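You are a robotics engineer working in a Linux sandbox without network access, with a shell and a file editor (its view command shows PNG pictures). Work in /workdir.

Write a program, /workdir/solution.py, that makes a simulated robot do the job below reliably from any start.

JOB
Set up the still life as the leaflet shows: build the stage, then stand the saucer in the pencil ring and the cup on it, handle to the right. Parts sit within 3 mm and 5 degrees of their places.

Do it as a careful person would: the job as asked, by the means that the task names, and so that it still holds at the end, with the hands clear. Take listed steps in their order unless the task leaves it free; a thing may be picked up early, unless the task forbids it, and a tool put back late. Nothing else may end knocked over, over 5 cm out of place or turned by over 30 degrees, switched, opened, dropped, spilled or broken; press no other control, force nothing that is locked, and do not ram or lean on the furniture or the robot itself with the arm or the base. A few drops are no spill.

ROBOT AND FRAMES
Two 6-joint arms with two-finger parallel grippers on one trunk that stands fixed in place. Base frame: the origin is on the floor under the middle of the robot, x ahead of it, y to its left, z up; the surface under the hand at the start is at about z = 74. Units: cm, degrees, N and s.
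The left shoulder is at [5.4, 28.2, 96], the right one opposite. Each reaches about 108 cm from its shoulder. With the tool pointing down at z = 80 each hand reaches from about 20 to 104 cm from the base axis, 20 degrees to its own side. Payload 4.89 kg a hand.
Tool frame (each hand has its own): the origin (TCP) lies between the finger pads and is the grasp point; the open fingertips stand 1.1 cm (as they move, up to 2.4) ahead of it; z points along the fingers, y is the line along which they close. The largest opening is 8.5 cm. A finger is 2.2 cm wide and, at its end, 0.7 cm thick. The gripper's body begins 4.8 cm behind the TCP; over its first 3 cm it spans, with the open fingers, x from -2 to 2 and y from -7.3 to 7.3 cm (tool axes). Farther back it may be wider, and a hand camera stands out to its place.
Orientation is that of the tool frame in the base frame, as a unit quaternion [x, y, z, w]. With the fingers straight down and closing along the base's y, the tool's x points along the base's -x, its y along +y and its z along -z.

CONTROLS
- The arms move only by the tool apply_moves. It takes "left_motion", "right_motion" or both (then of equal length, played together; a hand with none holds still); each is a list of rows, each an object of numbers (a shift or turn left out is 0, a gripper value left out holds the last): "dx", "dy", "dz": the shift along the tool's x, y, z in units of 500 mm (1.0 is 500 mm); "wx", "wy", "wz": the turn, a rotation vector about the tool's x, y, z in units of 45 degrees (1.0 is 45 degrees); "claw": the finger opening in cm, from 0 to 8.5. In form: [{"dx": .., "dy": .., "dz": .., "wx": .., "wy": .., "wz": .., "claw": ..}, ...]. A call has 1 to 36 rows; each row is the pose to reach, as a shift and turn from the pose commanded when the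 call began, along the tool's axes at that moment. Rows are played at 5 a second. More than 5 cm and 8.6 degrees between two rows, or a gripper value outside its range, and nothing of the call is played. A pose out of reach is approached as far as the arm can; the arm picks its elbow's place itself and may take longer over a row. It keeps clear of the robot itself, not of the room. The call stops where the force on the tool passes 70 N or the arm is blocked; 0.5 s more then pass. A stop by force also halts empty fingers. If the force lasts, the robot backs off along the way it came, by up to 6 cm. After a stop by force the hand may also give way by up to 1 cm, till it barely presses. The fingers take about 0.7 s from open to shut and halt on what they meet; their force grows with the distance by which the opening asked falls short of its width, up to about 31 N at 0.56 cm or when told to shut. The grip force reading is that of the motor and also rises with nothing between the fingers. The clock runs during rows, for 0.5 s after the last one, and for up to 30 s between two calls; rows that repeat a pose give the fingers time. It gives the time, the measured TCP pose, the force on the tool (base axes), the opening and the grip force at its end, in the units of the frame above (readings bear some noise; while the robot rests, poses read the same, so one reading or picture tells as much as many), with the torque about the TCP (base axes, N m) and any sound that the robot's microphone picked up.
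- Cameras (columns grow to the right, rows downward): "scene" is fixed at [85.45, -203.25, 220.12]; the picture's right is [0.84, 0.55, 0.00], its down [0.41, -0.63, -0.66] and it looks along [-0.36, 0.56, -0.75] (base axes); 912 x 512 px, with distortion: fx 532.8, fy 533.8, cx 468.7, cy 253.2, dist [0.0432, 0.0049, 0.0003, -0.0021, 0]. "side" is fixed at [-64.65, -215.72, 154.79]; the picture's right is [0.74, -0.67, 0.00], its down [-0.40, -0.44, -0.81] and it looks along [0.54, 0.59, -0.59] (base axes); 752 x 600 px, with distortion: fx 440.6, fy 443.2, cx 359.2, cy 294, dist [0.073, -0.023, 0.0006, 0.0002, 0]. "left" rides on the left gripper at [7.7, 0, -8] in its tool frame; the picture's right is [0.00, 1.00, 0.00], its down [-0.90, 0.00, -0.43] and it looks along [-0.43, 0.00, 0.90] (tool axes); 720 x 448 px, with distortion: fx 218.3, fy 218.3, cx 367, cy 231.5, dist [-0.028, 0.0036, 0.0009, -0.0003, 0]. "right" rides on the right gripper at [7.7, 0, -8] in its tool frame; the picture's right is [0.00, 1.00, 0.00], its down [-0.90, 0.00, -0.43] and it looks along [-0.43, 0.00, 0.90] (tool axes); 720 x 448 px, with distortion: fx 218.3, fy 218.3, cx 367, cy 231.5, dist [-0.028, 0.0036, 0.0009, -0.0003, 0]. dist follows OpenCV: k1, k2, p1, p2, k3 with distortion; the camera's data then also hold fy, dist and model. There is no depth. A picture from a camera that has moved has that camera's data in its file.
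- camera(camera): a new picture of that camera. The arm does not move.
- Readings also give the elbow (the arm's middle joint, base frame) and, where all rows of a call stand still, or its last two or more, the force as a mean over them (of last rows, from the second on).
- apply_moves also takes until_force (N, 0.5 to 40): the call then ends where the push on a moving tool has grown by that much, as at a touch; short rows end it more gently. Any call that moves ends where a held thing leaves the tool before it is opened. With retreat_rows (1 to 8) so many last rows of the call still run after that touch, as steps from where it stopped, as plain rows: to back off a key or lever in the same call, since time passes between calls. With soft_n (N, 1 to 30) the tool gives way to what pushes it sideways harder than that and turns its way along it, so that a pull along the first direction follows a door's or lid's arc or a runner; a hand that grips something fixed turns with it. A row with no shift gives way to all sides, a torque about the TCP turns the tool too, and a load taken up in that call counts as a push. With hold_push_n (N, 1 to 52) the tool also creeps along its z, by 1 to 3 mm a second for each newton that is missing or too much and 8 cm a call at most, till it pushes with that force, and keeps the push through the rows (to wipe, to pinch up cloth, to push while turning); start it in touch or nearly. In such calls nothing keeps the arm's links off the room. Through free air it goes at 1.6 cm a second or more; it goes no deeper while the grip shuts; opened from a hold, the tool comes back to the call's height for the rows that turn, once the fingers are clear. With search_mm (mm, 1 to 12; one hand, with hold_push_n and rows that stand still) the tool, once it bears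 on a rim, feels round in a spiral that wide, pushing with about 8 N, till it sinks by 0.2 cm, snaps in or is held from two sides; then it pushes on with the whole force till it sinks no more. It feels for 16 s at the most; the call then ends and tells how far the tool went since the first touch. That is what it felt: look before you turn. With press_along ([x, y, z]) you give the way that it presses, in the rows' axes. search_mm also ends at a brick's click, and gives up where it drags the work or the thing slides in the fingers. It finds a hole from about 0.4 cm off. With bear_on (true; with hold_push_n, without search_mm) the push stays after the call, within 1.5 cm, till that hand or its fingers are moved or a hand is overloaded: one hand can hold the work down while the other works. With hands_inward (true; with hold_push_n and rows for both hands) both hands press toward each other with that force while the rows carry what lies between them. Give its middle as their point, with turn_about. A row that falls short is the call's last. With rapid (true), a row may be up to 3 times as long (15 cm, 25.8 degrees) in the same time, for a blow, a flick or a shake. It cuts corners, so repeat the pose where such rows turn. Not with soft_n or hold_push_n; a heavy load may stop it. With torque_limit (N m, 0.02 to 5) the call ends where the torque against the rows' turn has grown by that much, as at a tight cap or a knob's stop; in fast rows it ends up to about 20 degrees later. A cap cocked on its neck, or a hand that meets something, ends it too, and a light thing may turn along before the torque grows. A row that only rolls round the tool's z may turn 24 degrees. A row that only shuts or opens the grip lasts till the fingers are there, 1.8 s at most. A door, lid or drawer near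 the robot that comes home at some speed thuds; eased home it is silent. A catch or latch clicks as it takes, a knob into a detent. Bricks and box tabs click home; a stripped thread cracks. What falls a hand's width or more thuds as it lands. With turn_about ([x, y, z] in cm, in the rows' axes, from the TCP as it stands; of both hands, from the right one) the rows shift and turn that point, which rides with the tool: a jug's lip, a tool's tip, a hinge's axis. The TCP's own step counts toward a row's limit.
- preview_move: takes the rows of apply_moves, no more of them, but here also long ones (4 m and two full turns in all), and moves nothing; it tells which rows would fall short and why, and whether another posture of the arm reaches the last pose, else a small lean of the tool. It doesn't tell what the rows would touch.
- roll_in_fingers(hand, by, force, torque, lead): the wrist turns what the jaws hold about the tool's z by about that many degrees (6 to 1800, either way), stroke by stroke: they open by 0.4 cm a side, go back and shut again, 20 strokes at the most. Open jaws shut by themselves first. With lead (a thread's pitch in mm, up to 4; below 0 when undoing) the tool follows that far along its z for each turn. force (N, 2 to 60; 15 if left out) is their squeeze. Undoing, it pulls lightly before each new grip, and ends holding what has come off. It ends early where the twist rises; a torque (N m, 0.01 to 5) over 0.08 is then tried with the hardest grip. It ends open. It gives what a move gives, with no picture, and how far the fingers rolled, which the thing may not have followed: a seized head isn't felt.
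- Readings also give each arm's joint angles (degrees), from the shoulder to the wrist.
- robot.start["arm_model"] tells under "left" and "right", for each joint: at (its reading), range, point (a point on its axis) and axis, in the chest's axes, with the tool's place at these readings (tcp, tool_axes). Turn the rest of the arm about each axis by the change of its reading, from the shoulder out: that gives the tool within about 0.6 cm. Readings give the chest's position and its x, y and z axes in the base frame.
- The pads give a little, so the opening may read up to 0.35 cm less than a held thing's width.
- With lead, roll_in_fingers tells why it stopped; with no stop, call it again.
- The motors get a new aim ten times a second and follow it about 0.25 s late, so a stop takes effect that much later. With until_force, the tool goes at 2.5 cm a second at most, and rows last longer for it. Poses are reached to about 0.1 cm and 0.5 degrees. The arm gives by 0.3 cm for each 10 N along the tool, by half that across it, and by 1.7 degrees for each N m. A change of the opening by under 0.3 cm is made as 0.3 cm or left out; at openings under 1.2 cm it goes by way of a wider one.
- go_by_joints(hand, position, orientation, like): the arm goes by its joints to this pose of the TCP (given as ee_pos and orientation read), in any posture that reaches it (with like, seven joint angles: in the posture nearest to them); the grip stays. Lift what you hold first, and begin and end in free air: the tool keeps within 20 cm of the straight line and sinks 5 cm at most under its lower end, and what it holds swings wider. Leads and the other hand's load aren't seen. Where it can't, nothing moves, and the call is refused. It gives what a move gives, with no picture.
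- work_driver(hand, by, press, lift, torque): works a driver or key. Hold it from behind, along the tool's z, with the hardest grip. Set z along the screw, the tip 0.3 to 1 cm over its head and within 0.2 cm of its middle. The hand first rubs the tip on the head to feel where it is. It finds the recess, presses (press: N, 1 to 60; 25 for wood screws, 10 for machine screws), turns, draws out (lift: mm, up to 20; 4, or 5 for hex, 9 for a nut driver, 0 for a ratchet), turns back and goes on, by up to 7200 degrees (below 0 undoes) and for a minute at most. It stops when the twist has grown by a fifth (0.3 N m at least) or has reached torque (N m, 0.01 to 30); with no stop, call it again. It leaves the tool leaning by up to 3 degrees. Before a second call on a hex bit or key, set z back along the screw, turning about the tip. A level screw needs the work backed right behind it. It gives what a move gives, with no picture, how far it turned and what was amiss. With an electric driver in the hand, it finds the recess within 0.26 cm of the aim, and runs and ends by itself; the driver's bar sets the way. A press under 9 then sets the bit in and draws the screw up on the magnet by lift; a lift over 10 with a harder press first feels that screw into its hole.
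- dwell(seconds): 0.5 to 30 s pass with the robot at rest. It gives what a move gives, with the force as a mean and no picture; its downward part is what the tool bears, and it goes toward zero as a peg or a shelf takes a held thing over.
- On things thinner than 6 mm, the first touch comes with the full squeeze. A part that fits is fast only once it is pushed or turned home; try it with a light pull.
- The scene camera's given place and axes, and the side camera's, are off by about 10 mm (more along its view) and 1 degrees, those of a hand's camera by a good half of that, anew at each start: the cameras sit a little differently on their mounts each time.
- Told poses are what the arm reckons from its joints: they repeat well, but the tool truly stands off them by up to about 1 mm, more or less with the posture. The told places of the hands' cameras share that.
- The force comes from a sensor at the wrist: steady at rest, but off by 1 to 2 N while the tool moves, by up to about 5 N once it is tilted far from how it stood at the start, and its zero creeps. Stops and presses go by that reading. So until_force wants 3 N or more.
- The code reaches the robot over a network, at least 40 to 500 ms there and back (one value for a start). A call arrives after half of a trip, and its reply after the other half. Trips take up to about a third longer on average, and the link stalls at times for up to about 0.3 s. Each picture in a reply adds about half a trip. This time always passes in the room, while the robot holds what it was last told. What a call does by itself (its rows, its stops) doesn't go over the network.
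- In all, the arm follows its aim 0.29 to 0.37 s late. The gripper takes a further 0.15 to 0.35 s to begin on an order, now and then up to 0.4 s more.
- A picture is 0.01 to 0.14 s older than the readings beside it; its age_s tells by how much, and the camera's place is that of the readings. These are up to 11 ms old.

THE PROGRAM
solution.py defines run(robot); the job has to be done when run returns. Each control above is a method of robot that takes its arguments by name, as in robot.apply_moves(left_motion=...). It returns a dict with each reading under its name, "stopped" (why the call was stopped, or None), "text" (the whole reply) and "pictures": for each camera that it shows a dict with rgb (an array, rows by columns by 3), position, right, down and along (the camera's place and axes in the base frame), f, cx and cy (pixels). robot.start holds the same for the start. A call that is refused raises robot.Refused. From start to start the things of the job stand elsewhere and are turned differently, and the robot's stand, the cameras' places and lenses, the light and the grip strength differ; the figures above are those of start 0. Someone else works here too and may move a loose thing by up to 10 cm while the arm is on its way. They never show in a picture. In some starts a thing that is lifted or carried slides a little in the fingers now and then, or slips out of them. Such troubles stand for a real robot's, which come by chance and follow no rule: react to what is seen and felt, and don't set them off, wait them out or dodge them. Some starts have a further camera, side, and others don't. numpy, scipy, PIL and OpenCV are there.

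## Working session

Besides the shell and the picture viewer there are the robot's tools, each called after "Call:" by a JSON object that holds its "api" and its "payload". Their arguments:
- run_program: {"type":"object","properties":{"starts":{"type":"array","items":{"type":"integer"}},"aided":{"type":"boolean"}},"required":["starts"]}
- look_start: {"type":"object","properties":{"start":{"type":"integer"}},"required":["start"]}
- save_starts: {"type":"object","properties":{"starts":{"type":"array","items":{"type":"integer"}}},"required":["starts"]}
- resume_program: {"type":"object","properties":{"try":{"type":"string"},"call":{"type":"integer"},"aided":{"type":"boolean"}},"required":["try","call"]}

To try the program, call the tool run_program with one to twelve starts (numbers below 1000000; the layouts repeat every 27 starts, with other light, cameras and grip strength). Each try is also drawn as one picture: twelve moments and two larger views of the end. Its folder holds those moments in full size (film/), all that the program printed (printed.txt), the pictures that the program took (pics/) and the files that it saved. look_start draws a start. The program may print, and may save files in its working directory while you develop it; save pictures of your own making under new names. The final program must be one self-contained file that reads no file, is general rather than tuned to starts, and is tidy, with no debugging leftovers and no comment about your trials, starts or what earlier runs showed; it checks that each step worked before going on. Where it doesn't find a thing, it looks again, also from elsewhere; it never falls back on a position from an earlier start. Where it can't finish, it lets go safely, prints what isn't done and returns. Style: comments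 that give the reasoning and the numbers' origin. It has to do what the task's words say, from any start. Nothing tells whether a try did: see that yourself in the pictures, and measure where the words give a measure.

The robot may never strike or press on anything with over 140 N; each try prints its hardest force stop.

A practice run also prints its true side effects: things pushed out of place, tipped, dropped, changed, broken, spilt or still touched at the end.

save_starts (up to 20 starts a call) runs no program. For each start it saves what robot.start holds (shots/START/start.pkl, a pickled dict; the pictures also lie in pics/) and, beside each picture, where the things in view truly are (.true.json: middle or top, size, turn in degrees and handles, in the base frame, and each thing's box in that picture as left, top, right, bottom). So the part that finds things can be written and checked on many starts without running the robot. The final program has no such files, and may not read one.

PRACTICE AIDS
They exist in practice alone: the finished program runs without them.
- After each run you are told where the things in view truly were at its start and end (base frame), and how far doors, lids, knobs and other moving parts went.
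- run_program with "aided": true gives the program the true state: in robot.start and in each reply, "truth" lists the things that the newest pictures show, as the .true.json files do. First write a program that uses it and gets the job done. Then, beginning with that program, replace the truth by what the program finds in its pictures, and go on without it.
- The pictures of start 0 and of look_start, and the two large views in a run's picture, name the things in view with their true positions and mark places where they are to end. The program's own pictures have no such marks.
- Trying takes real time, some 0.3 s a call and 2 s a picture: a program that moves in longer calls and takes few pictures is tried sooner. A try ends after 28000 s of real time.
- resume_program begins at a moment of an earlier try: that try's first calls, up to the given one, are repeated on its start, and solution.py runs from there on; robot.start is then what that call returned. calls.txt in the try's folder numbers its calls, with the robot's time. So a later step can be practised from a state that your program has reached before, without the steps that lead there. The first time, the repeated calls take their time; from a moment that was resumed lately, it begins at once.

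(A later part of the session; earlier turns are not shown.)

```bash
cd /workdir && sed -n 330,640p src/c_vision.py
```

```text
            centre = pixels.mean(1)
            beyond = self.extents[lens.look_up(self.blob, centre)] - (pixels @ self.WAYS).max(1)
            on_blob = lens.look_up(self.gap, centre) * scale[:, 0] < 1
            cost += on_blob * np.clip((beyond - 1) * scale, 0, 0.5).mean(1)
        return cost, (off * hidden).mean(1)


def climb(poses, cost, lever, may_tilt):
    """Improve the best of the poses by ever smaller random steps; the worst drop out."""
    costs = cost(poses)
    for scale in 1.5 * 0.84 ** np.arange(15):
        poses = poses[np.argsort(costs)[:int(5 + 14 * scale)]]
        tries = np.repeat(poses, 24, 0)
        steps = RANDOM.normal(size=(len(tries), 6)) * scale * (RANDOM.random((len(tries), 6)) < 0.5)
        steps[::24] = 0
        axes = tries[:, :3, :3]
        if may_tilt:
            turned = axes @ rotations(np.degrees(steps[:, 3:] / lever))
        else:
            turned = rotations(np.degrees(steps[:, 3:] * Z / lever.max())) @ axes
        tries = frames(turned, place(tries) + (axes @ steps[:, :3, None])[..., 0])
        table = cost(tries).reshape(-1, 24)
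        poses, costs = tries[24 * np.arange(len(table)) + table.argmin(1)], table.min(1)
    return poses[np.argsort(costs)]


def guesses(thing, views, scene, may_tilt):
    """Poses at which the thing would show its colours where the views do.

    There is one for each way in which it can lie on a level top, and one in which it may lean.
    """
    shape, middle = thing.shape, thing.shape.middle
    hull = spread(shape.hull, 48)
    clues = [(Silhouette(view, colour, scene, thing), points - middle)
             for colour, points in (shape.patches or {shape.colour: hull}).items() for view in views]
    ground = solids_of(t for t in scene.known() if t not in (thing, scene.backdrop))
    hull = hull[:24] - middle
    lever = np.maximum(length(hull[:, None] * (1 - np.eye(3))).max(0), 2)

    def cost(poses):
        afloat = np.abs(ground.distance(carried(poses, hull)).min(1))
        wrong, hidden = np.swapaxes([clue.misfit(carried(poses, points), not shape.patches)
                                     for clue, points in clues], 0, 1)
        # No view may speak against the pose, and one at least has to show the thing.
        return ((wrong + 0.05 * hidden).mean(0) + 0.6 * (wrong + hidden).min(0)
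                + 0.06 * np.maximum(afloat - 0.1, 0) + ~scene.on_bench(place(poses)))

    def seeds(rest, clue):
        count = 1500 // len(views)
        height = BENCH_Z + RANDOM.choice([0, BOARD_HEIGHT], count) - apply(rest, hull)[:, 2].min()
        at = clue.view.meet(clue.view.lens.rays(RANDOM.choice(clue.spots, count)), height)
        return frames(rotations(RANDOM.uniform(0, 360, (count, 1)) * Z) @ rest[:3, :3], at)

    telling = [clue for clue, _ in clues[-len(views):] if len(clue.spots)]
    if not telling:
        return []
    groups = [climb(np.concatenate([seeds(rest, clue) for clue in telling]), cost, lever, False)
              for rest in shape.rests]
    groups.append(climb(np.concatenate(groups), cost, lever, may_tilt))
    best = np.array([poses[0] for poses in groups])
    return list(best[cost(best) < 0.55] @ shift(-middle))


def seek(thing, views, scene, may_tilt=True):
    """Find a thing anywhere in the views, set its pose and tell how well that is borne out."""
    def fitted(pose, doubt=1.0):
        thing.pose = pose
        body = Body([thing], *doubt * np.array([0.5, 0.4, 8 * may_tilt, 8]))
        # Other things being equal, it is not upside down.
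        return fit([body], views, scene)[0] - 0.05 * (thing.pose[2, 2] < -0.7), thing.pose

    def as_it_is(pose):
        thing.pose = pose
        return support([thing], views, scene), pose

    def best(results, count):
        return sorted(results, key=lambda result: -result[0])[:count]

    likely = scene.haunts(thing) + ([] if thing.pose is None else [thing.pose])
    results = [fitted(pose) for pose in guesses(thing, views, scene, may_tilt)]
    results += [fitted(pose, 0.5) for pose in likely]
    # A fit can settle on a pose that is end for end, and then leans a little to make up for it.
    for _, pose in best(results, 3):
        for variant in (pose, scene.laid_flat(thing.shape, pose)):
            doubles = best((as_it_is(variant @ double) for double in thing.shape.doubles), 2)
            results += [fitted(double, 0.4) for _, double in doubles]
    (quality, thing.pose), = best(results + [(0.0, None)], 1)
    return quality


def seek_load(arm, views, scene):
    """Find a held part, set its pose and tell how well that is borne out.

    It can slide down between the fingers' pads by some cm, and turn between them.
    """
    part, tool = arm.load, arm.pose

    def fitted(pose, doubt=1.0):
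        part.pose = pose
        body = Body([part], *doubt * np.array([0.35, 0.5, 4, 3]), centre=place(tool))
        return fit([body], views, scene)[0] - toll(part.pose), part.pose

    def toll(pose):
        """Other things being equal, it sits as it did."""
        told = apply(tool @ arm.hold, part.shape.middle)
        return 0.01 * length(apply(pose, part.shape.middle) - told)

    def borne_out(pose):
        part.pose = pose
        return support([part], views, scene) - toll(pose)

    def best(results):
        return max(results, key=lambda result: result[0])

    down = unit(-tool[2, :3] * [1, 0, 1])
    result = best(fitted(tool @ shift(slide * down) @ turn(pivot * Y) @ arm.hold)
                  for slide in (0, 1.3, 2.6) for pivot in range(-30, 31, 10))
    # Long edges fit anywhere along their length, so only the ends tell how far it has slid.
    for axis in (Z, X):
        poses = [result[1] @ shift(by * axis) for by in np.arange(-2.5, 2.5, 0.1)]
        result = best([result, fitted(max(poses, key=borne_out), 0.4)])
    if len(part.shape.entries) > 1:     # a rail or a panel may be held the other way round
        result = best(fitted(result[1] @ double, 0.4) for double in part.shape.doubles)
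    quality, part.pose = result
    return quality


def has_gone(thing, views, scene):
    """Whether the views look at the thing's known place and do not show its colour there."""
    shape, screens = thing.shape, scene.screens(without=[thing])
    inner = shape.middle + 0.7 * (spread(shape.hull, 20) - shape.middle)
    hits = []
    for view, (colour, points) in itertools.product(views, (shape.patches or {shape.colour: inner}).items()):
        points = apply(thing.pose, points)
        points = points[view.shows(points) & ~screens.hide(view.eye, points) & (length(points - view.eye) < 60)]
        hits.extend(view.lens.look_up(widen(view.masks[colour], 3), view.pixels(points)))
    if len(hits) <= 10 or np.mean(hits) >= shape.trust - 0.1:
        return False
    # Shade and glare change a colour, but they leave the edges.
    return support([thing], views, scene) < 0.5


def pose_error(pose, goal, shape):
    """How far the thing's farthest point is from where the nearest twin of the goal has it."""
    points = apply(pose, shape.hull)
    return min(((length(points - apply(goal @ twin, shape.hull)).max(), goal @ twin)
                for twin in shape.twins), key=lambda result: result[0])


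def calibrate(arm, sightings):
    """Set the camera's mount from the floor's pose as each of several views has it.

    The floor lies level and still, so the mount is the one that makes all views agree.
    Returns the floor's pose and each view's remaining error in pixels.
    """
    marks = np.vstack([SOCKETS, PENCIL_RING + 9 * ring(12)])
    seen = [view.pixels(apply(pose, marks)) for view, pose in sightings]

    def unpack(x):
        return shift(x[:3]) @ turn(x[3:6]), level(x[6:9], x[9])

    def errors(x):
        mount, floor = unpack(x)
        return np.array([arm.lens.pixels(apply(inverse(view.told @ mount) @ floor, marks)) - pixels
                         for (view, _), pixels in zip(sightings, seen)])

    last = sightings[-1][1]
    # The mount is off by about 0.5 cm and 0.5 degree, which is worth a pixel of error.
    x = least_squares(lambda x: np.r_[errors(x).ravel(), x[:6]], np.r_[np.zeros(6), place(last), yaw_of(last)],
                      loss="soft_l1").x
    arm.mount, floor = unpack(x)
    return floor, np.sqrt((errors(x) ** 2).mean((1, 2)))


def rectangle(views, colour, allowed=None):
    """The rectangle on the bench's level that holds all large patches of a colour.

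    Its pose has the long side as x, toward the robot's right.
    """
    x, y = np.mgrid[30:140, -100:100]
    grid = np.dstack([x, y, np.full(x.shape, BENCH_Z + BOARD_HEIGHT / 2)])
    image = np.any([view.lens.look_up(view.masks[colour], view.pixels(grid)) & view.shows(grid)
                    for view in views], 0)
    if allowed:
        image &= allowed(grid, margin=3)
    image = cv2.morphologyEx(image.view(np.uint8), cv2.MORPH_OPEN, np.ones((3, 3), np.uint8))
    _, labels, stats, _ = cv2.connectedComponentsWithStats(image)
    large = (labels > 0) & (stats[labels, cv2.CC_STAT_AREA] > 60)
    if large.sum() < 800:
        raise Trouble("the bench and the work board are not in view")
    corners = cv2.boxPoints(cv2.minAreaRect(grid[large][:, :2].astype(np.float32)))
    short, long = sorted([corners[1] - corners[0], corners[2] - corners[1]], key=length)
    yaw = np.degrees(np.arctan2(long[1], long[0])) % 180 - 180
    return level([*corners.mean(0), BENCH_Z], yaw), length(long) / 2, length(short) / 2


class Scene:
    """All that stands before the robot, as far as it has been found."""

    def __init__(self):
        self.bench = Thing("bench", Shape("bench"))
        self.board = Thing("work board", board_shape())
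        self.backdrop = Thing("shirt and leaflet", backdrop_shape())
        self.floor = Thing("stage floor", floor_shape())
        self.posts = [Thing("post", post_shape()) for _ in SOCKETS]
        self.back_panel = Thing("orange back panel", panel_shape(18.2, "orange"))
        self.side_panel = Thing("black side panel", panel_shape(14.2, "black"))
        self.long_rail = Thing("long cap rail", rail_shape(SPAN_X, lap_below=True))
        self.short_rail = Thing("short cap rail", rail_shape(SPAN_Y, lap_below=False))
        self.saucer = Thing("saucer", saucer_shape())
        self.cup = Thing("cup", cup_shape())
        self.parts = [*self.posts, self.back_panel, self.side_panel, self.long_rail,
                      self.short_rail, self.saucer, self.cup]
        self.mounted = []   # the parts that are in their places

    def known(self):
        things = [self.bench, self.board, self.backdrop, self.floor, *self.parts]
        return [thing for thing in things if thing.pose is not None]

    def stage(self):
        return [self.floor, *self.mounted]

    def loose(self):
        return [part for part in self.parts if part not in self.mounted]

    def wall(self):
        """The bench's left end stands against a wall."""
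        return self.bench.pose @ shift(-(self.bench.shape.boxes[0][1][0] + 11) * X), [10, 150, 150]

    def seats(self, part):
        """Where the leaflet has a part, in the floor's frame; a post may take any free socket."""
        if part in self.posts:
            sockets = zip(SOCKETS, apply(self.floor.pose, SOCKETS))
            return [shift(local) for local, at in sockets
                    if all(length(post.at - at) > 2 for post in self.mounted if post is not part)]
        return [{self.back_panel: shift(SPAN_Y * Y),
                 self.side_panel: level(-SPAN_X * X, 90),
                 self.long_rail: shift([0, SPAN_Y, POST_HEIGHT]),
                 self.short_rail: level([-SPAN_X, 0, POST_HEIGHT], -90),
                 self.saucer: shift(PENCIL_RING),
                 self.cup: shift(PENCIL_RING + SAUCER_WELL * Z)}[part]]

    def goals(self, part):
        return [self.floor.pose @ seat @ twin for seat in self.seats(part) for twin in part.shape.twins]

    def racks(self):
        """Where the board holds the posts and the panels ready."""
        racked = [shift([x, 10, 2.1]) for x in (-25, -32, -39)]
        racked += [shift([31, 12.9, 0]), level([-19.9, -5, 0], 90)]
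        return dict(zip(self.parts, self.board.pose @ np.array(racked)))

    def vacant(self, thing, poses):
        """Those of the poses at which no other post stands."""
        taken = [post.at for post in self.posts if post is not thing and post.pose is not None]
        return [pose for pose in poses if all(length(place(pose) - at) > 2 for at in taken)]

    def free_racks(self, thing):
        alike = self.posts if thing in self.posts else [thing]
        return self.vacant(thing, [pose for part, pose in self.racks().items() if part in alike])

    def haunts(self, thing):
        """The free places that could hold a part up off the ground: its rack and its seats."""
        if thing not in self.parts or self.floor.pose is None:
            return []
        seats = [self.floor.pose @ seat for seat in self.seats(thing)]
        return self.free_racks(thing) + self.vacant(thing, seats)

    def laid_flat(self, shape, pose):
        """The pose, tipped over its lowest point onto a face and put on the nearest top."""
        axes, hull = np.vstack([pose[:3, :3].T, -pose[:3, :3].T]), apply(pose, shape.hull)
        flat = turn(swing(axes[axes[:, 2].argmax()], Z), hull[hull[:, 2].argmin()]) @ pose
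        tops = self.board.at[2] + np.array([-BOARD_HEIGHT, 0, FLOOR_HEIGHT])
        return shift(min(tops - apply(flat, shape.hull)[:, 2].min(), key=abs) * Z) @ flat

    def settle(self, thing):
        """A low thing that is within 3.5 mm of lying flat on a top does lie flat on it."""
        flat = self.laid_flat(thing.shape, thing.pose)
        hull = apply(flat, thing.shape.hull)
        if np.ptp(hull[:, 2]) < 5.5 and length(hull - thing.hull).max() < 0.35:
            thing.pose = flat

    def shades(self, thing):
        """Whether a thing is china between the stage's walls, which darken and tint it."""
        return (thing in (self.saucer, self.cup) and self.side_panel in self.mounted
                and length(thing.at - self.floor.at) < 12)

    def screens(self, without=()):
        """What can hide an edge: all but the slabs of bench and board, which lie under all."""
        return Solids(box for thing in self.known() if thing not in (self.backdrop, *without)
                      for box in thing.boxes()[thing in (self.bench, self.board):])

    def on_bench(self, points, margin=0.0):
        local = apply(inverse(self.bench.pose), points)[..., :2]
        return (np.abs(local) < self.bench.shape.boxes[0][1][:2] - margin).all(-1)

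    def find_ground(self, views):
        self.bench.pose, half_x, half_y = rectangle(views, "bench")
        self.bench.shape = Shape("bench")
        self.bench.shape.block([-half_x, -half_y, -4], [half_x, half_y, 0], edges=False)
        self.board.pose = shift(BOARD_HEIGHT * Z) @ rectangle(views, "grey", self.on_bench)[0]
        fit([Body([self.board], 1.5, 0.3, 0, 1.5)], views, self)
        self.backdrop.pose = self.board.pose
```

```bash
cd /workdir && cat src/d_planning.py
```

```text
# ------------------------------------------------------------------------------- planning

MARGIN = 1.5    # kept from all things on a free way
RISE = 3.5      # lifts a thing out of its stand or rack, which are 2.2 high
RUN_UP = 0.5    # fingers that are to push a thing come down this far from it
SAG = 3.0       # how far a load may slide down in the fingers and still be held
TIPPING, TIPPING_GAP = 35.0, 4.5    # how far a lying panel is tipped up, and with what opening
HOVER = 2.6     # over the mouth of its place; that clears the pegs beside a panel


def effort(a, b):
    """How long a way it is from pose a to the poses b, with 5 degrees counting as a cm."""
    cosine = ((a[..., :3, :3] * b[..., :3, :3]).sum((-1, -2)) - 1) / 2
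    return length(place(b) - place(a)) + np.degrees(np.arccos(np.clip(cosine, -1, 1))) / 5


class Room:
    """What one arm has to keep clear of: the scene, and the other arm at some of its poses."""

    def __init__(self, scene, arm, without=(), other=None, other_poses=()):
        self.scene, self.arm = scene, arm
        things = [t for t in scene.known() if t is not arm.load and t not in without]
        self.solids = Solids([scene.wall(), *(box for thing in things for box in thing.boxes())])
        self.centres, self.radii = np.array([-500 * Z]), np.ones(1)
        if other:
            centres, radii = other.spheres(np.array([other.pose, *other_poses]), other.gap)
            self.centres, self.radii = centres.reshape(-1, 3), np.tile(radii, len(centres))

    def distance(self, points):
        """From each point to the nearest thing, or to 2 cm short of the other arm."""
        between = (cdist(points.reshape(-1, 3), self.centres) - self.radii).min(1) - 2
        return np.minimum(self.solids.distance(points), between.reshape(points.shape[:-1]))

    def gaps(self, poses, gap):
        """The least room round the fingers, and round the rest of the arm, at each pose."""
        centres, radii = self.arm.spheres(poses, gap)
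        # The larger spheres model the arm more roughly, so they get more to spare.
        room = self.distance(centres) - 1.1 * radii - 0.7 * (radii > 4.5)
        return room[:, radii < 0.9].min(1), room[:, radii > 0.9].min(1)

    def clearance(self, poses):
        """The least room at each pose: round arm and load, and round the load if it has slid."""
        room = np.minimum(*self.gaps(poses, self.arm.gap))
        if not self.arm.load:
            return np.c_[room, room]
        hull = carried(poses, apply(self.arm.hold, self.arm.load.shape.hull))
        held, slid = self.distance(np.array([hull, hull - SAG * Z])).min(2)
        return np.c_[np.minimum(room, held - 0.5), slid + 1.0]

    def strain(self, poses, gap, back=0.0, up=0.0):
        """How awkward each pose is, with a straight way back or up from it; inf if barred."""
        cost = np.zeros(len(poses))
        for part in np.linspace(0, 1, 4 if back or up else 1):
            moved = shift(part * up * Z) @ poses @ shift(-part * back * Z)
            cost[~self.arm.reaches(moved)] = np.inf
            live = np.isfinite(cost)
            if live.any():
                fingers, rest = self.gaps(moved[live], gap)
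                q = self.arm.posture(moved[live])
                here = (0.3 / (np.abs(fingers) + 0.3) + 1.5 / (np.abs(rest) + 0.5) + (q["roll"] / 150) ** 8
                        + (q["slant"] / 50) ** 4 + (q["stretch"] / MOST_STRETCH) ** 30)
                cost[live] = np.where(np.minimum(fingers, rest) > 0, np.maximum(cost[live], here), np.inf)
        return cost

    def within_reach(self, pose):
        """The pose, drawn toward the shoulder as far as the arm's length asks."""
        for _ in range(5):
            excess = self.arm.posture(pose[None])["stretch"][0] - (MOST_STRETCH - 2)
            pose = shift(unit((self.arm.base - place(pose)) * [1, 1, 0]) * max(excess, 0)) @ pose
        return pose

    def route(self, goal, step=3.0):
        """The shortest clear one of many ways to a pose, as a list of straight legs, or None."""
        start = self.arm.pose
        if not self.arm.reaches(goal, slack=1)[0]:
            return None
        first, last = self.clearance(np.array([start, goal]))

        def legs_by(stops):
            legs = [self.arm.line(a, b, step) for a, b in zip(stops, stops[1:])]
            poses = np.concatenate(legs)
            # Near the ends the room is what it is; it has to widen on the way out and in.
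            done = np.cumsum(effort(np.concatenate([[start], poses[:-1]]), poses))[:, None]
            need = np.minimum(MARGIN, np.minimum(first + 0.1 * done, last + 0.1 * (done[-1] - done)))
            if self.arm.reaches(poses, slack=1).all() and (self.clearance(poses) > need - 0.3).all():
                return legs
            return None

        def detour():
            size = RANDOM.uniform(2, 26)

            def aside(pose):
                by = size * (RANDOM.normal(size=3) * [0.35, 0.35, 0] + RANDOM.uniform(0, 1.1) * Z)
                return shift(by) @ pose @ shift(-RANDOM.uniform(0, size / 3) * Z)

            between = tool_pose((place(start) + place(goal)) / 2, RANDOM.uniform(-150, 150))
            stops = [aside(pose) for pose, chance in ((start, 0.75), (between, 0.25), (goal, 0.75))
                     if RANDOM.random() < chance]
            return np.array([start, *stops, goal])

        direct = legs_by([start, goal])
        if direct:
            return direct
        for stops in sorted((detour() for _ in range(250)), key=lambda s: effort(s[:-1], s[1:]).sum()):
            legs = len(stops) > 2 and legs_by([start, *map(self.within_reach, stops[1:-1]), goal])
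            if legs:
                return legs
        return None

    def viewpoints(self, points, screens, earlier, distances, elevations):
        """Tool poses from which the camera sees the points in a new way, the best first."""
        arm, count, centre = self.arm, 4000, points.mean(0)
        way = rotations(RANDOM.uniform(0, 360, (count, 1)) * Z) @ rotations(
            -RANDOM.uniform(*elevations, (count, 1)) * Y) @ X
        # The points come into that part of the picture which the fingers leave free.
        aim = unit(RANDOM.uniform([-0.55, -0.5, 1], [0.2, 0.5, 1], (count, 3)))
        axes = rotations(RANDOM.uniform(-180, 180, (count, 1)) * Z) @ DOWN[:3, :3]
        axes = rotations(swing((axes @ aim[..., None])[..., 0], -way)) @ axes
        eyes = centre + way * RANDOM.uniform(*distances, (count, 1))
        poses = frames(axes, eyes - axes @ place(arm.camera))
        worth = -effort(arm.pose, poses) / 150 - 0.6 * (1 + axes[:, 2, 2])
        if earlier:
            apart = np.min([length(swing(unit(view.eye - centre), way)) for view in earlier], 0)
            moved = np.min([effort(view.told, poses @ arm.camera) for view in earlier], 0)
            worth += np.minimum(apart, 70) / 70 + np.minimum(moved, 50) / 100
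        worth[~arm.reaches(poses, slack=-2)] = -np.inf
        order = np.argsort(-worth)[:min(700, np.isfinite(worth).sum())]
        if not len(order):
            return []
        # The hand stays over all that may lie about unseen: the cup, or else a standing post.
        lost = any(part.pose is None for part in self.scene.parts[:5])
        centres, radii = arm.spheres(poses[order], arm.gap)
        high = (centres[..., 2] - radii).min(1) > BENCH_Z + (21 if lost else 8)
        order = order[high & (self.clearance(poses[order]).min(1) > MARGIN + 0.3)][:200]
        hand = hand_spheres(arm.gap)[:-2]
        depth = arm.lens.depth_of(apply(inverse(arm.camera), hand[:, :3]), hand[:, 3] + 0.3)
        for i in order:
            seen = arm.lens.shows(apply(inverse(poses[i] @ arm.camera), points), depth)
            along = np.clip(unit(points - eyes[i]) @ (self.centres - eyes[i]).T,
                            0, length(points - eyes[i])[:, None])
            nearest = eyes[i] + along[..., None] * unit(points - eyes[i])[:, None]
            seen &= (length(nearest - self.centres) > self.radii).all(1)
            worth[i] += 3 * (seen & ~screens.hide(eyes[i], points)).mean()
        return poses[order[np.argsort(-worth[order])][:6]]


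def setting_strain(room, shape, tools):
    """How awkward it is to set a thing down, let go and draw back, at each of the tool poses."""
    cost = room.strain(tools, shape.width, up=shape.depth + HOVER + 0.5)
    live = np.isfinite(cost)
    cost[live] += room.strain(tools[live], shape.opening, back=shape.approach)
    return cost


def ways_to_pick(scene, arm, thing):
    """The grasps that an arm can make on a thing where it lies: tool poses, holds and costs."""
    shape = thing.shape
    picks, holds, cost = (np.array(column) for column in zip(*shape.grasps))
    picks = thing.pose @ picks
    room = Room(scene, arm, without=[thing])
    for gap, back, up in ((shape.opening, shape.approach, 0), (shape.width, 0, RISE)):
        live = np.isfinite(cost)
        cost[live] += room.strain(picks[live], gap, back, up)
    # Behind the pads, the hand has to be clear of the thing itself.
    hand = hand_spheres(shape.width)
    hand = hand[hand[:, 3] > 0.9]
    live = np.isfinite(cost) & (solids_of([thing]).distance(carried(picks, hand[:, :3])) > hand[:, 3]).all(1)
    return picks[live], holds[live], cost[live] + max(0, -arm.side * thing.at[1]) / 6


def plan_move(scene, arms, thing, goals):
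    """The best way to take a thing to one of the goals, or None: arm, tool pose, hold."""
    best, least = None, np.inf
    for arm in arms:
        picks, holds, cost = ways_to_pick(scene, arm, thing)
        room = Room(scene, arm, without=[thing])
        for goal in goals:
            total = cost + effort(thing.pose, goal) / 12
            total[total > least] = np.inf
            live = np.isfinite(total)
            if live.any():
                total[live] += setting_strain(room, thing.shape, goal @ holds[live])
                if total.min() < least:
                    least, i = total.min(), total.argmin()
                    best = arm, picks[i], inverse(holds[i])
    return best


def crowding(shape, firsts, seconds):
    """How awkward it is for two hands to hold a thing at once, for each pair of tool poses."""
    hand = hand_spheres(shape.opening)
    hand = np.vstack([hand[:-8:5], hand[-8:]])
    centres, gaps = carried(seconds, hand[:, :3]).reshape(-1, 3), []
    for first in firsts:
        room = (cdist(centres, apply(first, hand[:, :3])) - hand[:, 3]).min(1)
        gaps.append((room.reshape(len(seconds), -1) - hand[:, 3]).min(1))
    gaps = np.reshape(gaps, (len(firsts), len(seconds)))
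    return np.where(gaps > 3, 8 / np.maximum(gaps - 2, 1), np.inf)


def onward_costs(scene, arm, other, thing, may_pass=True):
    """For each square grasp, what it costs an arm to get a thing to its place from that hold."""
    shape, room = thing.shape, Room(scene, arm, without=[thing])
    held, own = shape.square_grasps()
    cost = np.min([setting_strain(room, shape, goal @ held) for goal in scene.goals(thing)], 0)
    if may_pass and not np.isfinite(cost).any():
        cost = 20 + passing_costs(shape, held, onward_costs(scene, other, arm, thing, False))
    return own + cost


def passing_costs(shape, tools, onward):
    """For each tool pose on a thing, the least cost of passing it on to a square grasp."""
    live = np.isfinite(onward)
    if not live.any():
        return np.full(len(tools), np.inf)
    return (crowding(shape, tools, shape.square_grasps()[0][live]) + onward[live]).min(1)


def plan_relay(scene, arms, thing):
    """The best way to pick a thing so that the other hand can take it over, or None."""
    best, least = None, np.inf
    for arm, other in (arms, arms[::-1]):
        picks, held, cost = ways_to_pick(scene, arm, thing)
        if np.isfinite(cost).any():
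            cost += passing_costs(thing.shape, held, onward_costs(scene, other, arm, thing))
            if cost.min() < least:
                least, i = cost.min(), cost.argmin()
                best = arm, picks[i], inverse(held[i])
    return best


def meetings(scene, giver, taker):
    """Ways to pass a load on: the giver's tool pose, and the taker's on the thing."""
    thing, shape, count = giver.load, giver.load.shape, 20000
    given, (held, _) = inverse(giver.hold), shape.square_grasps()
    cost = crowding(shape, [given], held)[0] + onward_costs(scene, taker, giver, thing)
    for taken in held[np.argsort(cost)[:min(10, np.isfinite(cost).sum())]]:
        # The hands meet over the board, and no higher than they have to.
        at = apply(scene.board.pose, RANDOM.uniform([-28, -14, 14], [28, 4, 36], (count, 3)))
        poses = frames(Rotation.random(count, RANDOM).as_matrix(), at) @ shift(-shape.middle)
        poses = poses[giver.reaches(poses @ given, -1) & taker.reaches(poses @ taken, -1)][:400]
        if not len(poses):
            continue
        strain = effort(thing.pose, poses) / 30 + place(poses @ shift(shape.middle))[:, 2] / 10
        for arm, tool in ((giver, given), (taker, taken)):
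            strain += Room(scene, arm, [thing]).strain(poses @ tool, shape.opening, shape.approach)
        strain[Room(scene, giver).clearance(poses @ given).min(1) < 2 * MARGIN] = np.inf
        for pose in poses[np.argsort(strain)[:min(5, np.isfinite(strain).sum())]]:
            leaving = [pose @ given, pose @ given @ shift(-shape.approach * Z)]
            room = Room(scene, taker, [thing], giver, leaving)
            if np.isfinite(room.strain((pose @ taken)[None], shape.opening, shape.approach)[0]):
                yield pose @ given, taken


def stances(edge, corner, leans):
    """Tool poses that have a corner of the fingers at an edge, and what their slant costs.

    The edge's frame has y outward and z up. The corner lies so far outward and so far ahead
    of the TCP, and the tool's tip leans inward.
    """
    ways = np.array(list(itertools.product(leans, (0, 10, -10, 20, -20), (0, 180))))
    poses = [edge @ shift(1.1 * abs(np.sin(np.radians(tilt))) * Z) @ turn(-lean * X) @ turn(tilt * Y)
             @ shift([0, -corner[0], corner[1]]) @ turn(yaw * Z) @ DOWN for lean, tilt, yaw in ways]
    return np.array(poses), np.abs(ways) @ [0.1, 0.2, 0]


def tipping_path(tool, tip, pivot):
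    """Tool poses that raise a panel's edge with the fingertip at `tip`, about its far edge.

    A squeeze of 0.3 cm, some 6 N, holds the edge on the pad. Once the pad lies too flat for
    friction, the finger slides under the panel.
    """
    axis, poses = unit(np.cross(tip - pivot, Z)), []
    for share in np.linspace(0, 1, 21):
        at = tip + unit(pivot - tip) * np.interp(share, [0.75, 1], [0.3, 1.8])
        at = apply(turn(TIPPING * share * axis, pivot), at)
        poses.append(shift(at - tip) @ turn(-TIPPING * share * axis, tip) @ tool)
    return np.array(poses)


def plan_tipping(scene, arms, panel):
    """How two hands can tip up a lying panel between them, or None.

    One stops its far edge with shut fingers, the other raises its near edge with one pad.
    Returns each hand's arm and tool pose, just outside its edge and level with the top face.
    """
    shape, plans = panel.shape, []
    up = panel.pose[:3, 1] * np.sign(panel.pose[2, 1])
    rooms = {arm: Room(scene, arm, without=[panel]) for arm in arms}
    for way, aside, (stopper, raiser) in itertools.product(
            (X, -X, Z, -Z) if up[2] > 0.8 else (), (0, 2.5, -2.5, 5, -5), (arms, arms[::-1])):
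        out, half = panel.pose[:3, :3] @ way, np.ptp(shape.hull @ way) / 2
        top = frame(np.c_[np.cross(out, up), out, up], panel.middle) @ shift([aside, 0, 0.2])
        near, far = (top @ turn(yaw * Z) @ shift((half + RUN_UP) * Y) for yaw in (0, 180))
        stops, stop_cost = stances(far, (-0.7, fingertip(0)), (0, 7, 14))
        starts, cost = stances(near, (TIPPING_GAP / 2, fingertip(TIPPING_GAP)), (12, 18))
        stop_cost += rooms[stopper].strain(stops, 0, up=RISE)
        cost += rooms[raiser].strain(starts, TIPPING_GAP, up=RISE)
        plans += [(stop_cost[i] + cost[k] + abs(aside) - 10 * out[2], stopper, stops[i], raiser,
                   (starts[k], place(near), place(far)))
                  for i, k in itertools.product(np.argsort(stop_cost)[:3], np.argsort(cost)[:3])]
    for cost, stopper, stop, raiser, start in sorted(plans, key=lambda plan: plan[0]):
        if np.isfinite(cost):
            room = Room(scene, raiser, [panel], stopper, [stop, shift(RISE * Z) @ stop])
            if np.isfinite(room.strain(tipping_path(*start)[::5], TIPPING_GAP, up=RISE)).all():
                return (stopper, stop), (raiser, start[0])
    return None


def useful_pushes(scene, arms, thing):
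    """Level shifts after which the fingers can take a thing, each with its cost."""
    pose, pushes = thing.pose, []
    lying = pose if thing is scene.cup else scene.laid_flat(thing.shape, pose)
    hull = apply(lying, thing.shape.hull)
    on_board = bool(hull[:, 2].min() > scene.board.at[2] - 0.4)
    others = Solids(box for t in scene.known() if t not in (thing, scene.bench)
                    for box in t.boxes()[on_board and t is scene.board:])
    # A thing with straight sides is pushed squarely on one of them.
    for angle in range(0, 360, 45 if thing in (scene.saucer, scene.cup) else 90):
        side = max(lying[:3, :3].T * [1, 1, 0], key=length)
        shifts = np.outer(np.arange(0, 10.1, 0.5), unit(apply(turn(angle * Z), side)))
        room = others.distance(hull + shifts[:, None]).min(1)
        free = np.minimum.accumulate(room) > min(room[0], 0.5) - 0.05
        costs = []
        for by in shifts[free & scene.on_bench(thing.middle + shifts, margin=5)]:
            thing.pose = shift(by) @ lying
            picks = np.concatenate([ways_to_pick(scene, arm, thing)[2] for arm in arms])
            costs.append(picks.min(initial=np.inf) + length(by))
        thing.pose = pose
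        # It has to do as well if the thing ends 0.5 cm short or beyond.
        costs = [max(costs[i - 1:i + 2]) for i in range(1, len(costs) - 1)]
        if costs and np.isfinite(min(costs)):
            pushes.append((min(costs), shifts[1 + np.argmin(costs)]))
    return sorted(pushes, key=lambda push: push[0])


def plan_push(scene, arms, thing):
    """A stroke of the shut fingers for such a shift, or None: arm, first tool pose, stroke."""
    hand, solids = hand_spheres(0), solids_of([thing])
    low, high = thing.hull[:, 2].min(), thing.hull[:, 2].max()
    options = np.array(list(itertools.product(
        np.arange(low + 0.15, min(high - 0.1, low + 2), 0.1), range(0, 46, 3), (-90, 90))))
    for _, by in useful_pushes(scene, arms, thing):
        way, heading, strokes = unit(by), np.degrees(np.arctan2(by[1], by[0])), []
        rear = thing.middle + way * (((thing.hull - thing.middle) @ way).min() - 0.7)
        for arm in arms:
            # The fingers lean away from the shoulder as far as the reach asks.
            outward = unit((rear - arm.base)[:2])
            starts = np.array([tool_pose([*rear[:2], z], heading + yaw, lean * outward)
                               for z, lean, yaw in options]) @ shift(-fingertip(0) * Z)
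            for _ in range(6):
                gap = (solids.distance(carried(starts, hand[:, :3])) - hand[:, 3]).min(1)
                starts[:, :3, 3] -= np.outer(RUN_UP - gap, way)
            room, stroke = Room(scene, arm, without=[thing]), by + RUN_UP * way
            cost = (room.strain(starts, 0, up=RISE) + room.strain(shift(stroke) @ starts, 0, up=RISE)
                    + options[:, :2] @ [10, 0.2])
            strokes.append((cost.min(), arm, starts[cost.argmin()], stroke))
        cost, *plan = min(strokes, key=lambda stroke: stroke[0])
        if np.isfinite(cost):
            return plan
    return None


def free_spots(scene, thing):
    """Poses in which the thing lies on the board with room all round it, the nearest first."""
    shape, spots = thing.shape, []
    others = Solids(box for t in scene.known() if t not in (thing, scene.bench)
                    for box in t.boxes()[t is scene.board:])
    for _ in range(600):
        index = RANDOM.integers(len(shape.stands))
        lying = turn(RANDOM.uniform(0, 360) * Z) @ shape.stands[index] @ shift(-shape.middle)
        at = [RANDOM.uniform(-36, 36), RANDOM.uniform(-13, 7), -apply(lying, shape.hull)[:, 2].min()]
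        pose = scene.board.pose @ shift(at) @ lying
        room = others.distance(apply(pose, shape.hull)).min()
        if room > 1.5 and (np.abs(apply(shift(at) @ lying, shape.hull)[:, :2]) < [44, 17]).all():
            spots.append((effort(thing.pose, pose) / 4 - min(room, 5) + 10 * index, pose))
    return [pose for _, pose in sorted(spots, key=lambda spot: spot[0])]


def handy(scene, arms, thing, spots):
    """Those of the spots from which the thing can go straight to its place."""
    pose, good = thing.pose, []
    for thing.pose in spots:
        if plan_move(scene, arms, thing, scene.goals(thing)):
            good.append(thing.pose)
    thing.pose = pose
    return good


def floor_path(scene, arm):
    """Poses along which the floor slides and turns until it faces the robot, or None.

    It ends near the board's front: a panel is held 33 cm over the bench as it enters its
    grooves, and at that height the arm that brings the back panel reaches no farther.
    """
    floor, board = scene.floor, scene.board.pose
    others = Solids(scene.board.boxes()[1:] + [box for part in scene.loose() for box in part.boxes()])
    rim = floor.shape.hull[floor.shape.hull[:, 2] == 0] - 0.6 * Z
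    at_first = others.distance(apply(floor.pose, rim)).min()
    best, least = None, np.inf
    for _ in range(1000):
        angle = wrap(yaw_of(board) - yaw_of(floor.pose))
        if abs(angle) > 120 and RANDOM.random() < 0.4:
            angle -= np.copysign(360, angle)
        pivot, end = apply(board, RANDOM.uniform([[-8, -11, 0], [-5, -9.5, 0]], [[8, 7, 0], [10, -2, 0]]))
        shares = np.sort(np.clip(RANDOM.uniform(-0.5, 1.5, 2), 0, 1))
        knots = np.c_[np.array([floor.at, pivot, pivot, end])[:, :2], angle * np.r_[0, shares, 1]]
        # A degree of turn takes a socket 0.22 cm along.
        done = np.r_[0, np.cumsum(length(np.diff(knots, axis=0) * [1, 1, 0.22]) + 1e-6)]
        over = level(end, yaw_of(board)) @ shift([0, SPAN_Y, 34.5]) @ turn(-35 * arm.side * Y) @ DOWN
        spare = MOST_STRETCH - arm.posture(over[None])["stretch"][0]
        overhang = -6.5 - apply(inverse(board), end)[1]
        cost = done[-1] / 10 + max(0, 2 - spare) ** 2 + 0.7 * max(0, overhang)
        if cost > least:
            continue
        x, y, yaw = (np.interp(np.linspace(0, done[-1], int(done[-1] / 0.6) + 2), done, k) for k in knots.T)
        poses = frames(rotations(np.outer(yaw, Z)) @ floor.pose[:3, :3], np.c_[x, y, 0 * x + floor.at[2]])
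        room = others.distance(carried(poses[::-3], rim)).min(1)
        cost += 4 * max(0, min(1.5, at_first) - room.min()) + 0.6 * max(0, 4.5 - room[0])
        if cost < least and room.min() > min(0.5, at_first - 0.1):
            best, least = poses, cost
    return best
```

```bash
cd /workdir && cat src/e_hands.py
```

```text
# ---------------------------------------------------------------------- moving and looking

FOUND = 0.35    # a right pose has 0.4 to 0.9 of its edges borne out, a wrong one 0.3 at most
LIKELY = 0.25   # enough to keep clear of a place, and to have a closer look at it


class Hands:
    """Moves the arms clear of the scene, and takes pictures."""

    def __init__(self, robot):
        self.robot, self.scene = robot, Scene()
        self.arms = [Arm(name, robot.start) for name in ("left", "right")]

    def other(self, arm):
        return self.arms[arm is self.arms[0]]

    def room(self, arm, other_poses=()):
        return Room(self.scene, arm, other=self.other(arm), other_poses=other_poses)

    def call(self, arm, rows, **options):
        """Play rows and take the readings. Returns why the call stopped, or None."""
        try:
            reply = self.robot.apply_moves(**{arm.name + "_motion": rows}, **options)
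        except self.robot.Refused as refusal:
            raise Trouble(f"a move was refused: {refusal}") from refusal
        for each in self.arms:
            each.read(reply)
        load, stopped = arm.load, reply["stopped"]
        if load and ("left the tool" in str(stopped) or not load.shape.fills(arm.gap)):
            arm.load = load.pose = None
            raise Trouble(f"the {load.name} has slipped out of the fingers")
        return stopped

    def play(self, arm, poses, **options):
        """Move through poses. Returns why the arm stopped short, or None."""
        while len(poses):
            steps = inverse(arm.pose) @ poses[:34]
            turns = Rotation.from_matrix(steps[:, :3, :3]).as_rotvec(degrees=True)
            count = np.argmax(np.r_[length(turns) > 160, True])
            rows = [dict(zip(("dx", "dy", "dz", "wx", "wy", "wz"), row))
                    for row in np.c_[place(steps) / 50, turns / 45][:count].tolist()]
            # Two rows at rest let the arm catch up, so that readings and pictures are steady.
            stopped = self.call(arm, rows + 2 * rows[-1:], **options)
            if stopped or effort(arm.pose, poses[count - 1]) > 1.6:
                return stopped or "it fell short"
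            poses = poses[count:]
        return None

    def move(self, arm, goal, step, **options):
        """Go straight to a pose, by `step` cm a row."""
        return self.play(arm, arm.line(arm.pose, goal, step), **options)

    def grip(self, arm, opening):
        self.call(arm, [{"claw": opening}] * 4)

    def go(self, room, goal):
        """Go to a pose by a clear way; False if there is none."""
        arm = room.arm
        legs = room.route(goal, step=2.5 if arm.load else 4.0)
        if not legs:
            return False
        # A row at rest at each bend keeps the arm from cutting the corner.
        poses = np.concatenate([[arm.pose]] + [part for leg in legs for part in (leg, leg[-1:])])
        stopped = self.play(arm, poses[1:])
        if stopped:
            self.move(arm, poses[max(effort(arm.pose, poses).argmin() - 2, 0)], 1.0)
            raise Trouble(f"the {arm.name} arm stopped on its way: {stopped}")
        return True

    def travel(self, arm, goal):
        if not self.go(self.room(arm), goal):
            if not self.other(arm).load:
                self.park(self.other(arm))
            if not self.go(self.room(arm), goal):
                raise Trouble(f"there is no clear way for the {arm.name} arm")

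    def park(self, arm):
        """Take a hand up and back to its own side, from where it overlooks the bench."""
        rest = tool_pose([62, 38 * arm.side, BENCH_Z + 38])
        if effort(arm.pose, rest) > 2 and not self.go(self.room(arm), rest):
            self.move(arm, shift(5 * Z) @ arm.pose @ shift(-4 * Z), 0.5, until_force=12)
            self.go(self.room(arm), rest)

    def view(self, arm):
        return View(arm, self.other(arm), self.robot.camera(camera=arm.name)["pictures"][arm.name])

    def look(self, arm, points, count, distances, elevations, through=(), earlier=(), keep_clear=()):
        """Take up to `count` pictures of some points, each from another side."""
        views = []
        for _ in range(count):
            room = self.room(arm, keep_clear)
            for pose in room.viewpoints(points, self.scene.screens(without=through),
                                        [*earlier, *views], distances, elevations):
                if self.go(room, pose):
                    views.append(self.view(arm))
                    break
        return views

    def look_at(self, arm, thing, count, distances, elevations, earlier=()):
        self.park(self.other(arm))
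        return self.look(arm, spread(thing.hull, 16), count, distances, elevations, [thing], earlier)

    def overview(self, number):
        """A picture from high up by each hand: from the front, from the back or from the side."""
        x, y, height, yaw, lean = [(74, 24, 38, 0, (0, 0)), (84, 32, 31, -150, (22, 0)),
                                   (68, 38, 34, -70, (10, -15))][number % 3]
        for arm in self.arms:
            pose = tool_pose([x, y * arm.side, BENCH_Z + height], yaw * arm.side, (lean[0], lean[1] * arm.side))
            if self.scene.board.pose is None:
                self.move(arm, pose, 4.0)
            else:
                self.go(self.room(arm), self.room(arm).within_reach(pose))
        return [self.view(arm) for arm in self.arms]


class Surveyor(Hands):
    """Finds the things and keeps their poses up to date."""

    def survey(self):
        scene, views = self.scene, []
        for number in range(3):
            try:
                views += self.overview(number)
                scene.find_ground(views)
            except Trouble as trouble:
                print("looking again:", trouble)
                continue
            if seek(scene.floor, views, scene, may_tilt=False) > FOUND:
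                break
        else:
            raise Trouble("the stage floor was not found")
        self.find_racked(views)
        for arm in self.arms:
            self.calibrate(arm)
        views = self.overview(1) + self.overview(0)
        fit([Body([scene.board], 1.0, 0.3, 0, 1.0)], views, scene)
        # The floor lies on the board, and its height is known far better.
        scene.board.pose[2, 3] = scene.floor.at[2] - FLOOR_HEIGHT
        scene.bench.pose[2, 3] = scene.board.at[2] - BOARD_HEIGHT
        scene.backdrop.pose = scene.board.pose
        self.find_racked(views)
        self.update(views)

    def find_racked(self, views):
        """Posts and panels are first looked for in the board's rack and stands."""
        racks = self.scene.racks()
        for part, pose in racks.items():
            part.pose = pose
        for part in racks:
            fit([Body([part], 0.4, 0.1, 2, 1.5, centre=part.at)], views, self.scene)

    def calibrate(self, arm):
        """Measure how a camera sits on its hand, from six views of the floor."""
        scene, floor, sightings = self.scene, self.scene.floor, []
        for _ in range(16):
            for view in self.look_at(arm, floor, 1, (22, 36), (50, 88), [view for view, _ in sightings]):
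                before = floor.pose
                if fit([Body([floor], 0.8, 0.8, 1.0, 1.5)], [view], scene)[0] > 0.6:
                    sightings.append((view, floor.pose))
                    floor.pose = before
                else:
                    floor.pose = before
                    if has_gone(floor, [view], scene):
                        self.find_stage([view])
                        sightings = []
            if len(sightings) >= 6:
                mount = arm.mount
                pose, errors = calibrate(arm, sightings)
                if errors.max() < 0.5:
                    floor.pose = pose
                    return
                # The views disagree, so one is wrong or the floor was moved between them.
                arm.mount = mount
                del sightings[errors.argmax()]
        raise Trouble(f"the {arm.name} camera could not be calibrated")

    def update(self, views):
        """Find those loose parts again that have been moved, or are not known."""
        scene = self.scene
        lying = [part for part in scene.loose() if all(arm.load is not part for arm in self.arms)]
        for part in lying:
            if part.pose is not None and has_gone(part, views, scene):
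                part.pose = None
        for part in lying:
            if part.pose is None and seek(part, views, scene) < LIKELY:
                part.pose = None

    def find_stage(self, views):
        """Measure where the floor stands with all that is on it, seeking it if it was moved."""
        scene, floor = self.scene, self.scene.floor
        stage = scene.stage()
        if fit([Body(stage, 0.4, 0, 0, 1.5)], views, scene)[0] > FOUND and not has_gone(floor, views, scene):
            return
        before, poses = floor.pose, [thing.pose for thing in stage]
        for thing in scene.mounted:
            thing.pose = None
        found = seek(floor, views, scene, may_tilt=False) > FOUND
        motion = floor.pose @ inverse(before) if found else np.eye(4)
        for thing, pose in zip(stage, poses):
            thing.pose = motion @ pose
        if not found:
            raise Trouble("the stage is not in sight")

    def review(self):
        """Look over the bench anew; the board is loose, and what is on it goes along with it."""
        scene, views = self.scene, self.overview(1) + self.overview(0)
        riders = [thing for thing in (scene.floor, *scene.parts) if thing.pose is not None
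                  and thing.hull[:, 2].min() > scene.board.at[2] - 0.5]
        fit([Body([scene.board, *riders], 0.7, 0, 0, 0.7)], views, scene)
        self.update(views)

    def glance(self, arm, part):
        """Make sure from close by that a lying part has not been moved, and touch up its pose."""
        scene, before, middle, views = self.scene, part.pose, part.middle, [self.view(arm)]
        gone = has_gone(part, views, scene)
        quality, = fit([Body([part], 0.15, 0.03, 0.5, 1.0)], views, scene)
        refined = part.pose if quality > FOUND else before
        elsewhere = seek(part, views, scene) > max(quality + 0.2, 0.5)
        if gone or elsewhere and length(part.middle - middle) > 1.5:
            part.pose = None
            raise Trouble(f"the {part.name} has been moved")
        part.pose = refined

    def inspect(self, part):
        """Measure a loose part from close by, after looking round for it if need be."""
        scene, views = self.scene, []
        for number in range(3):
            if part.pose is None:
                views += self.overview(number)
                self.update(views)
        if part.pose is None:
            raise Trouble(f"the {part.name} was not found")
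        arm = self.arms[int(part.middle[1] < 0)]
        if part.is_tall:
            errors = (pose_error(part.pose, pose, part.shape) for pose in scene.haunts(part))
            part.pose = next((pose for error, pose in errors if error < 3), part.pose)
            views = self.look_at(arm, part, 2, (22, 30), (30, 70))
            quality, = fit([Body([part], 0.3, 0.05, 2, 1.5, centre=part.at)], views, scene)
        else:
            # Low views show at which end a rail has its lap, and how a cup lies.
            views = self.look_at(arm, part, 3, (16, 23), (32, 70))
            quality = 0
        if quality < FOUND and seek(part, views, scene) < FOUND:
            part.pose = None
            raise Trouble(f"the {part.name} is not where it was")
        scene.settle(part)
        pose = part.pose
        self.update(views)
        part.pose = pose
```

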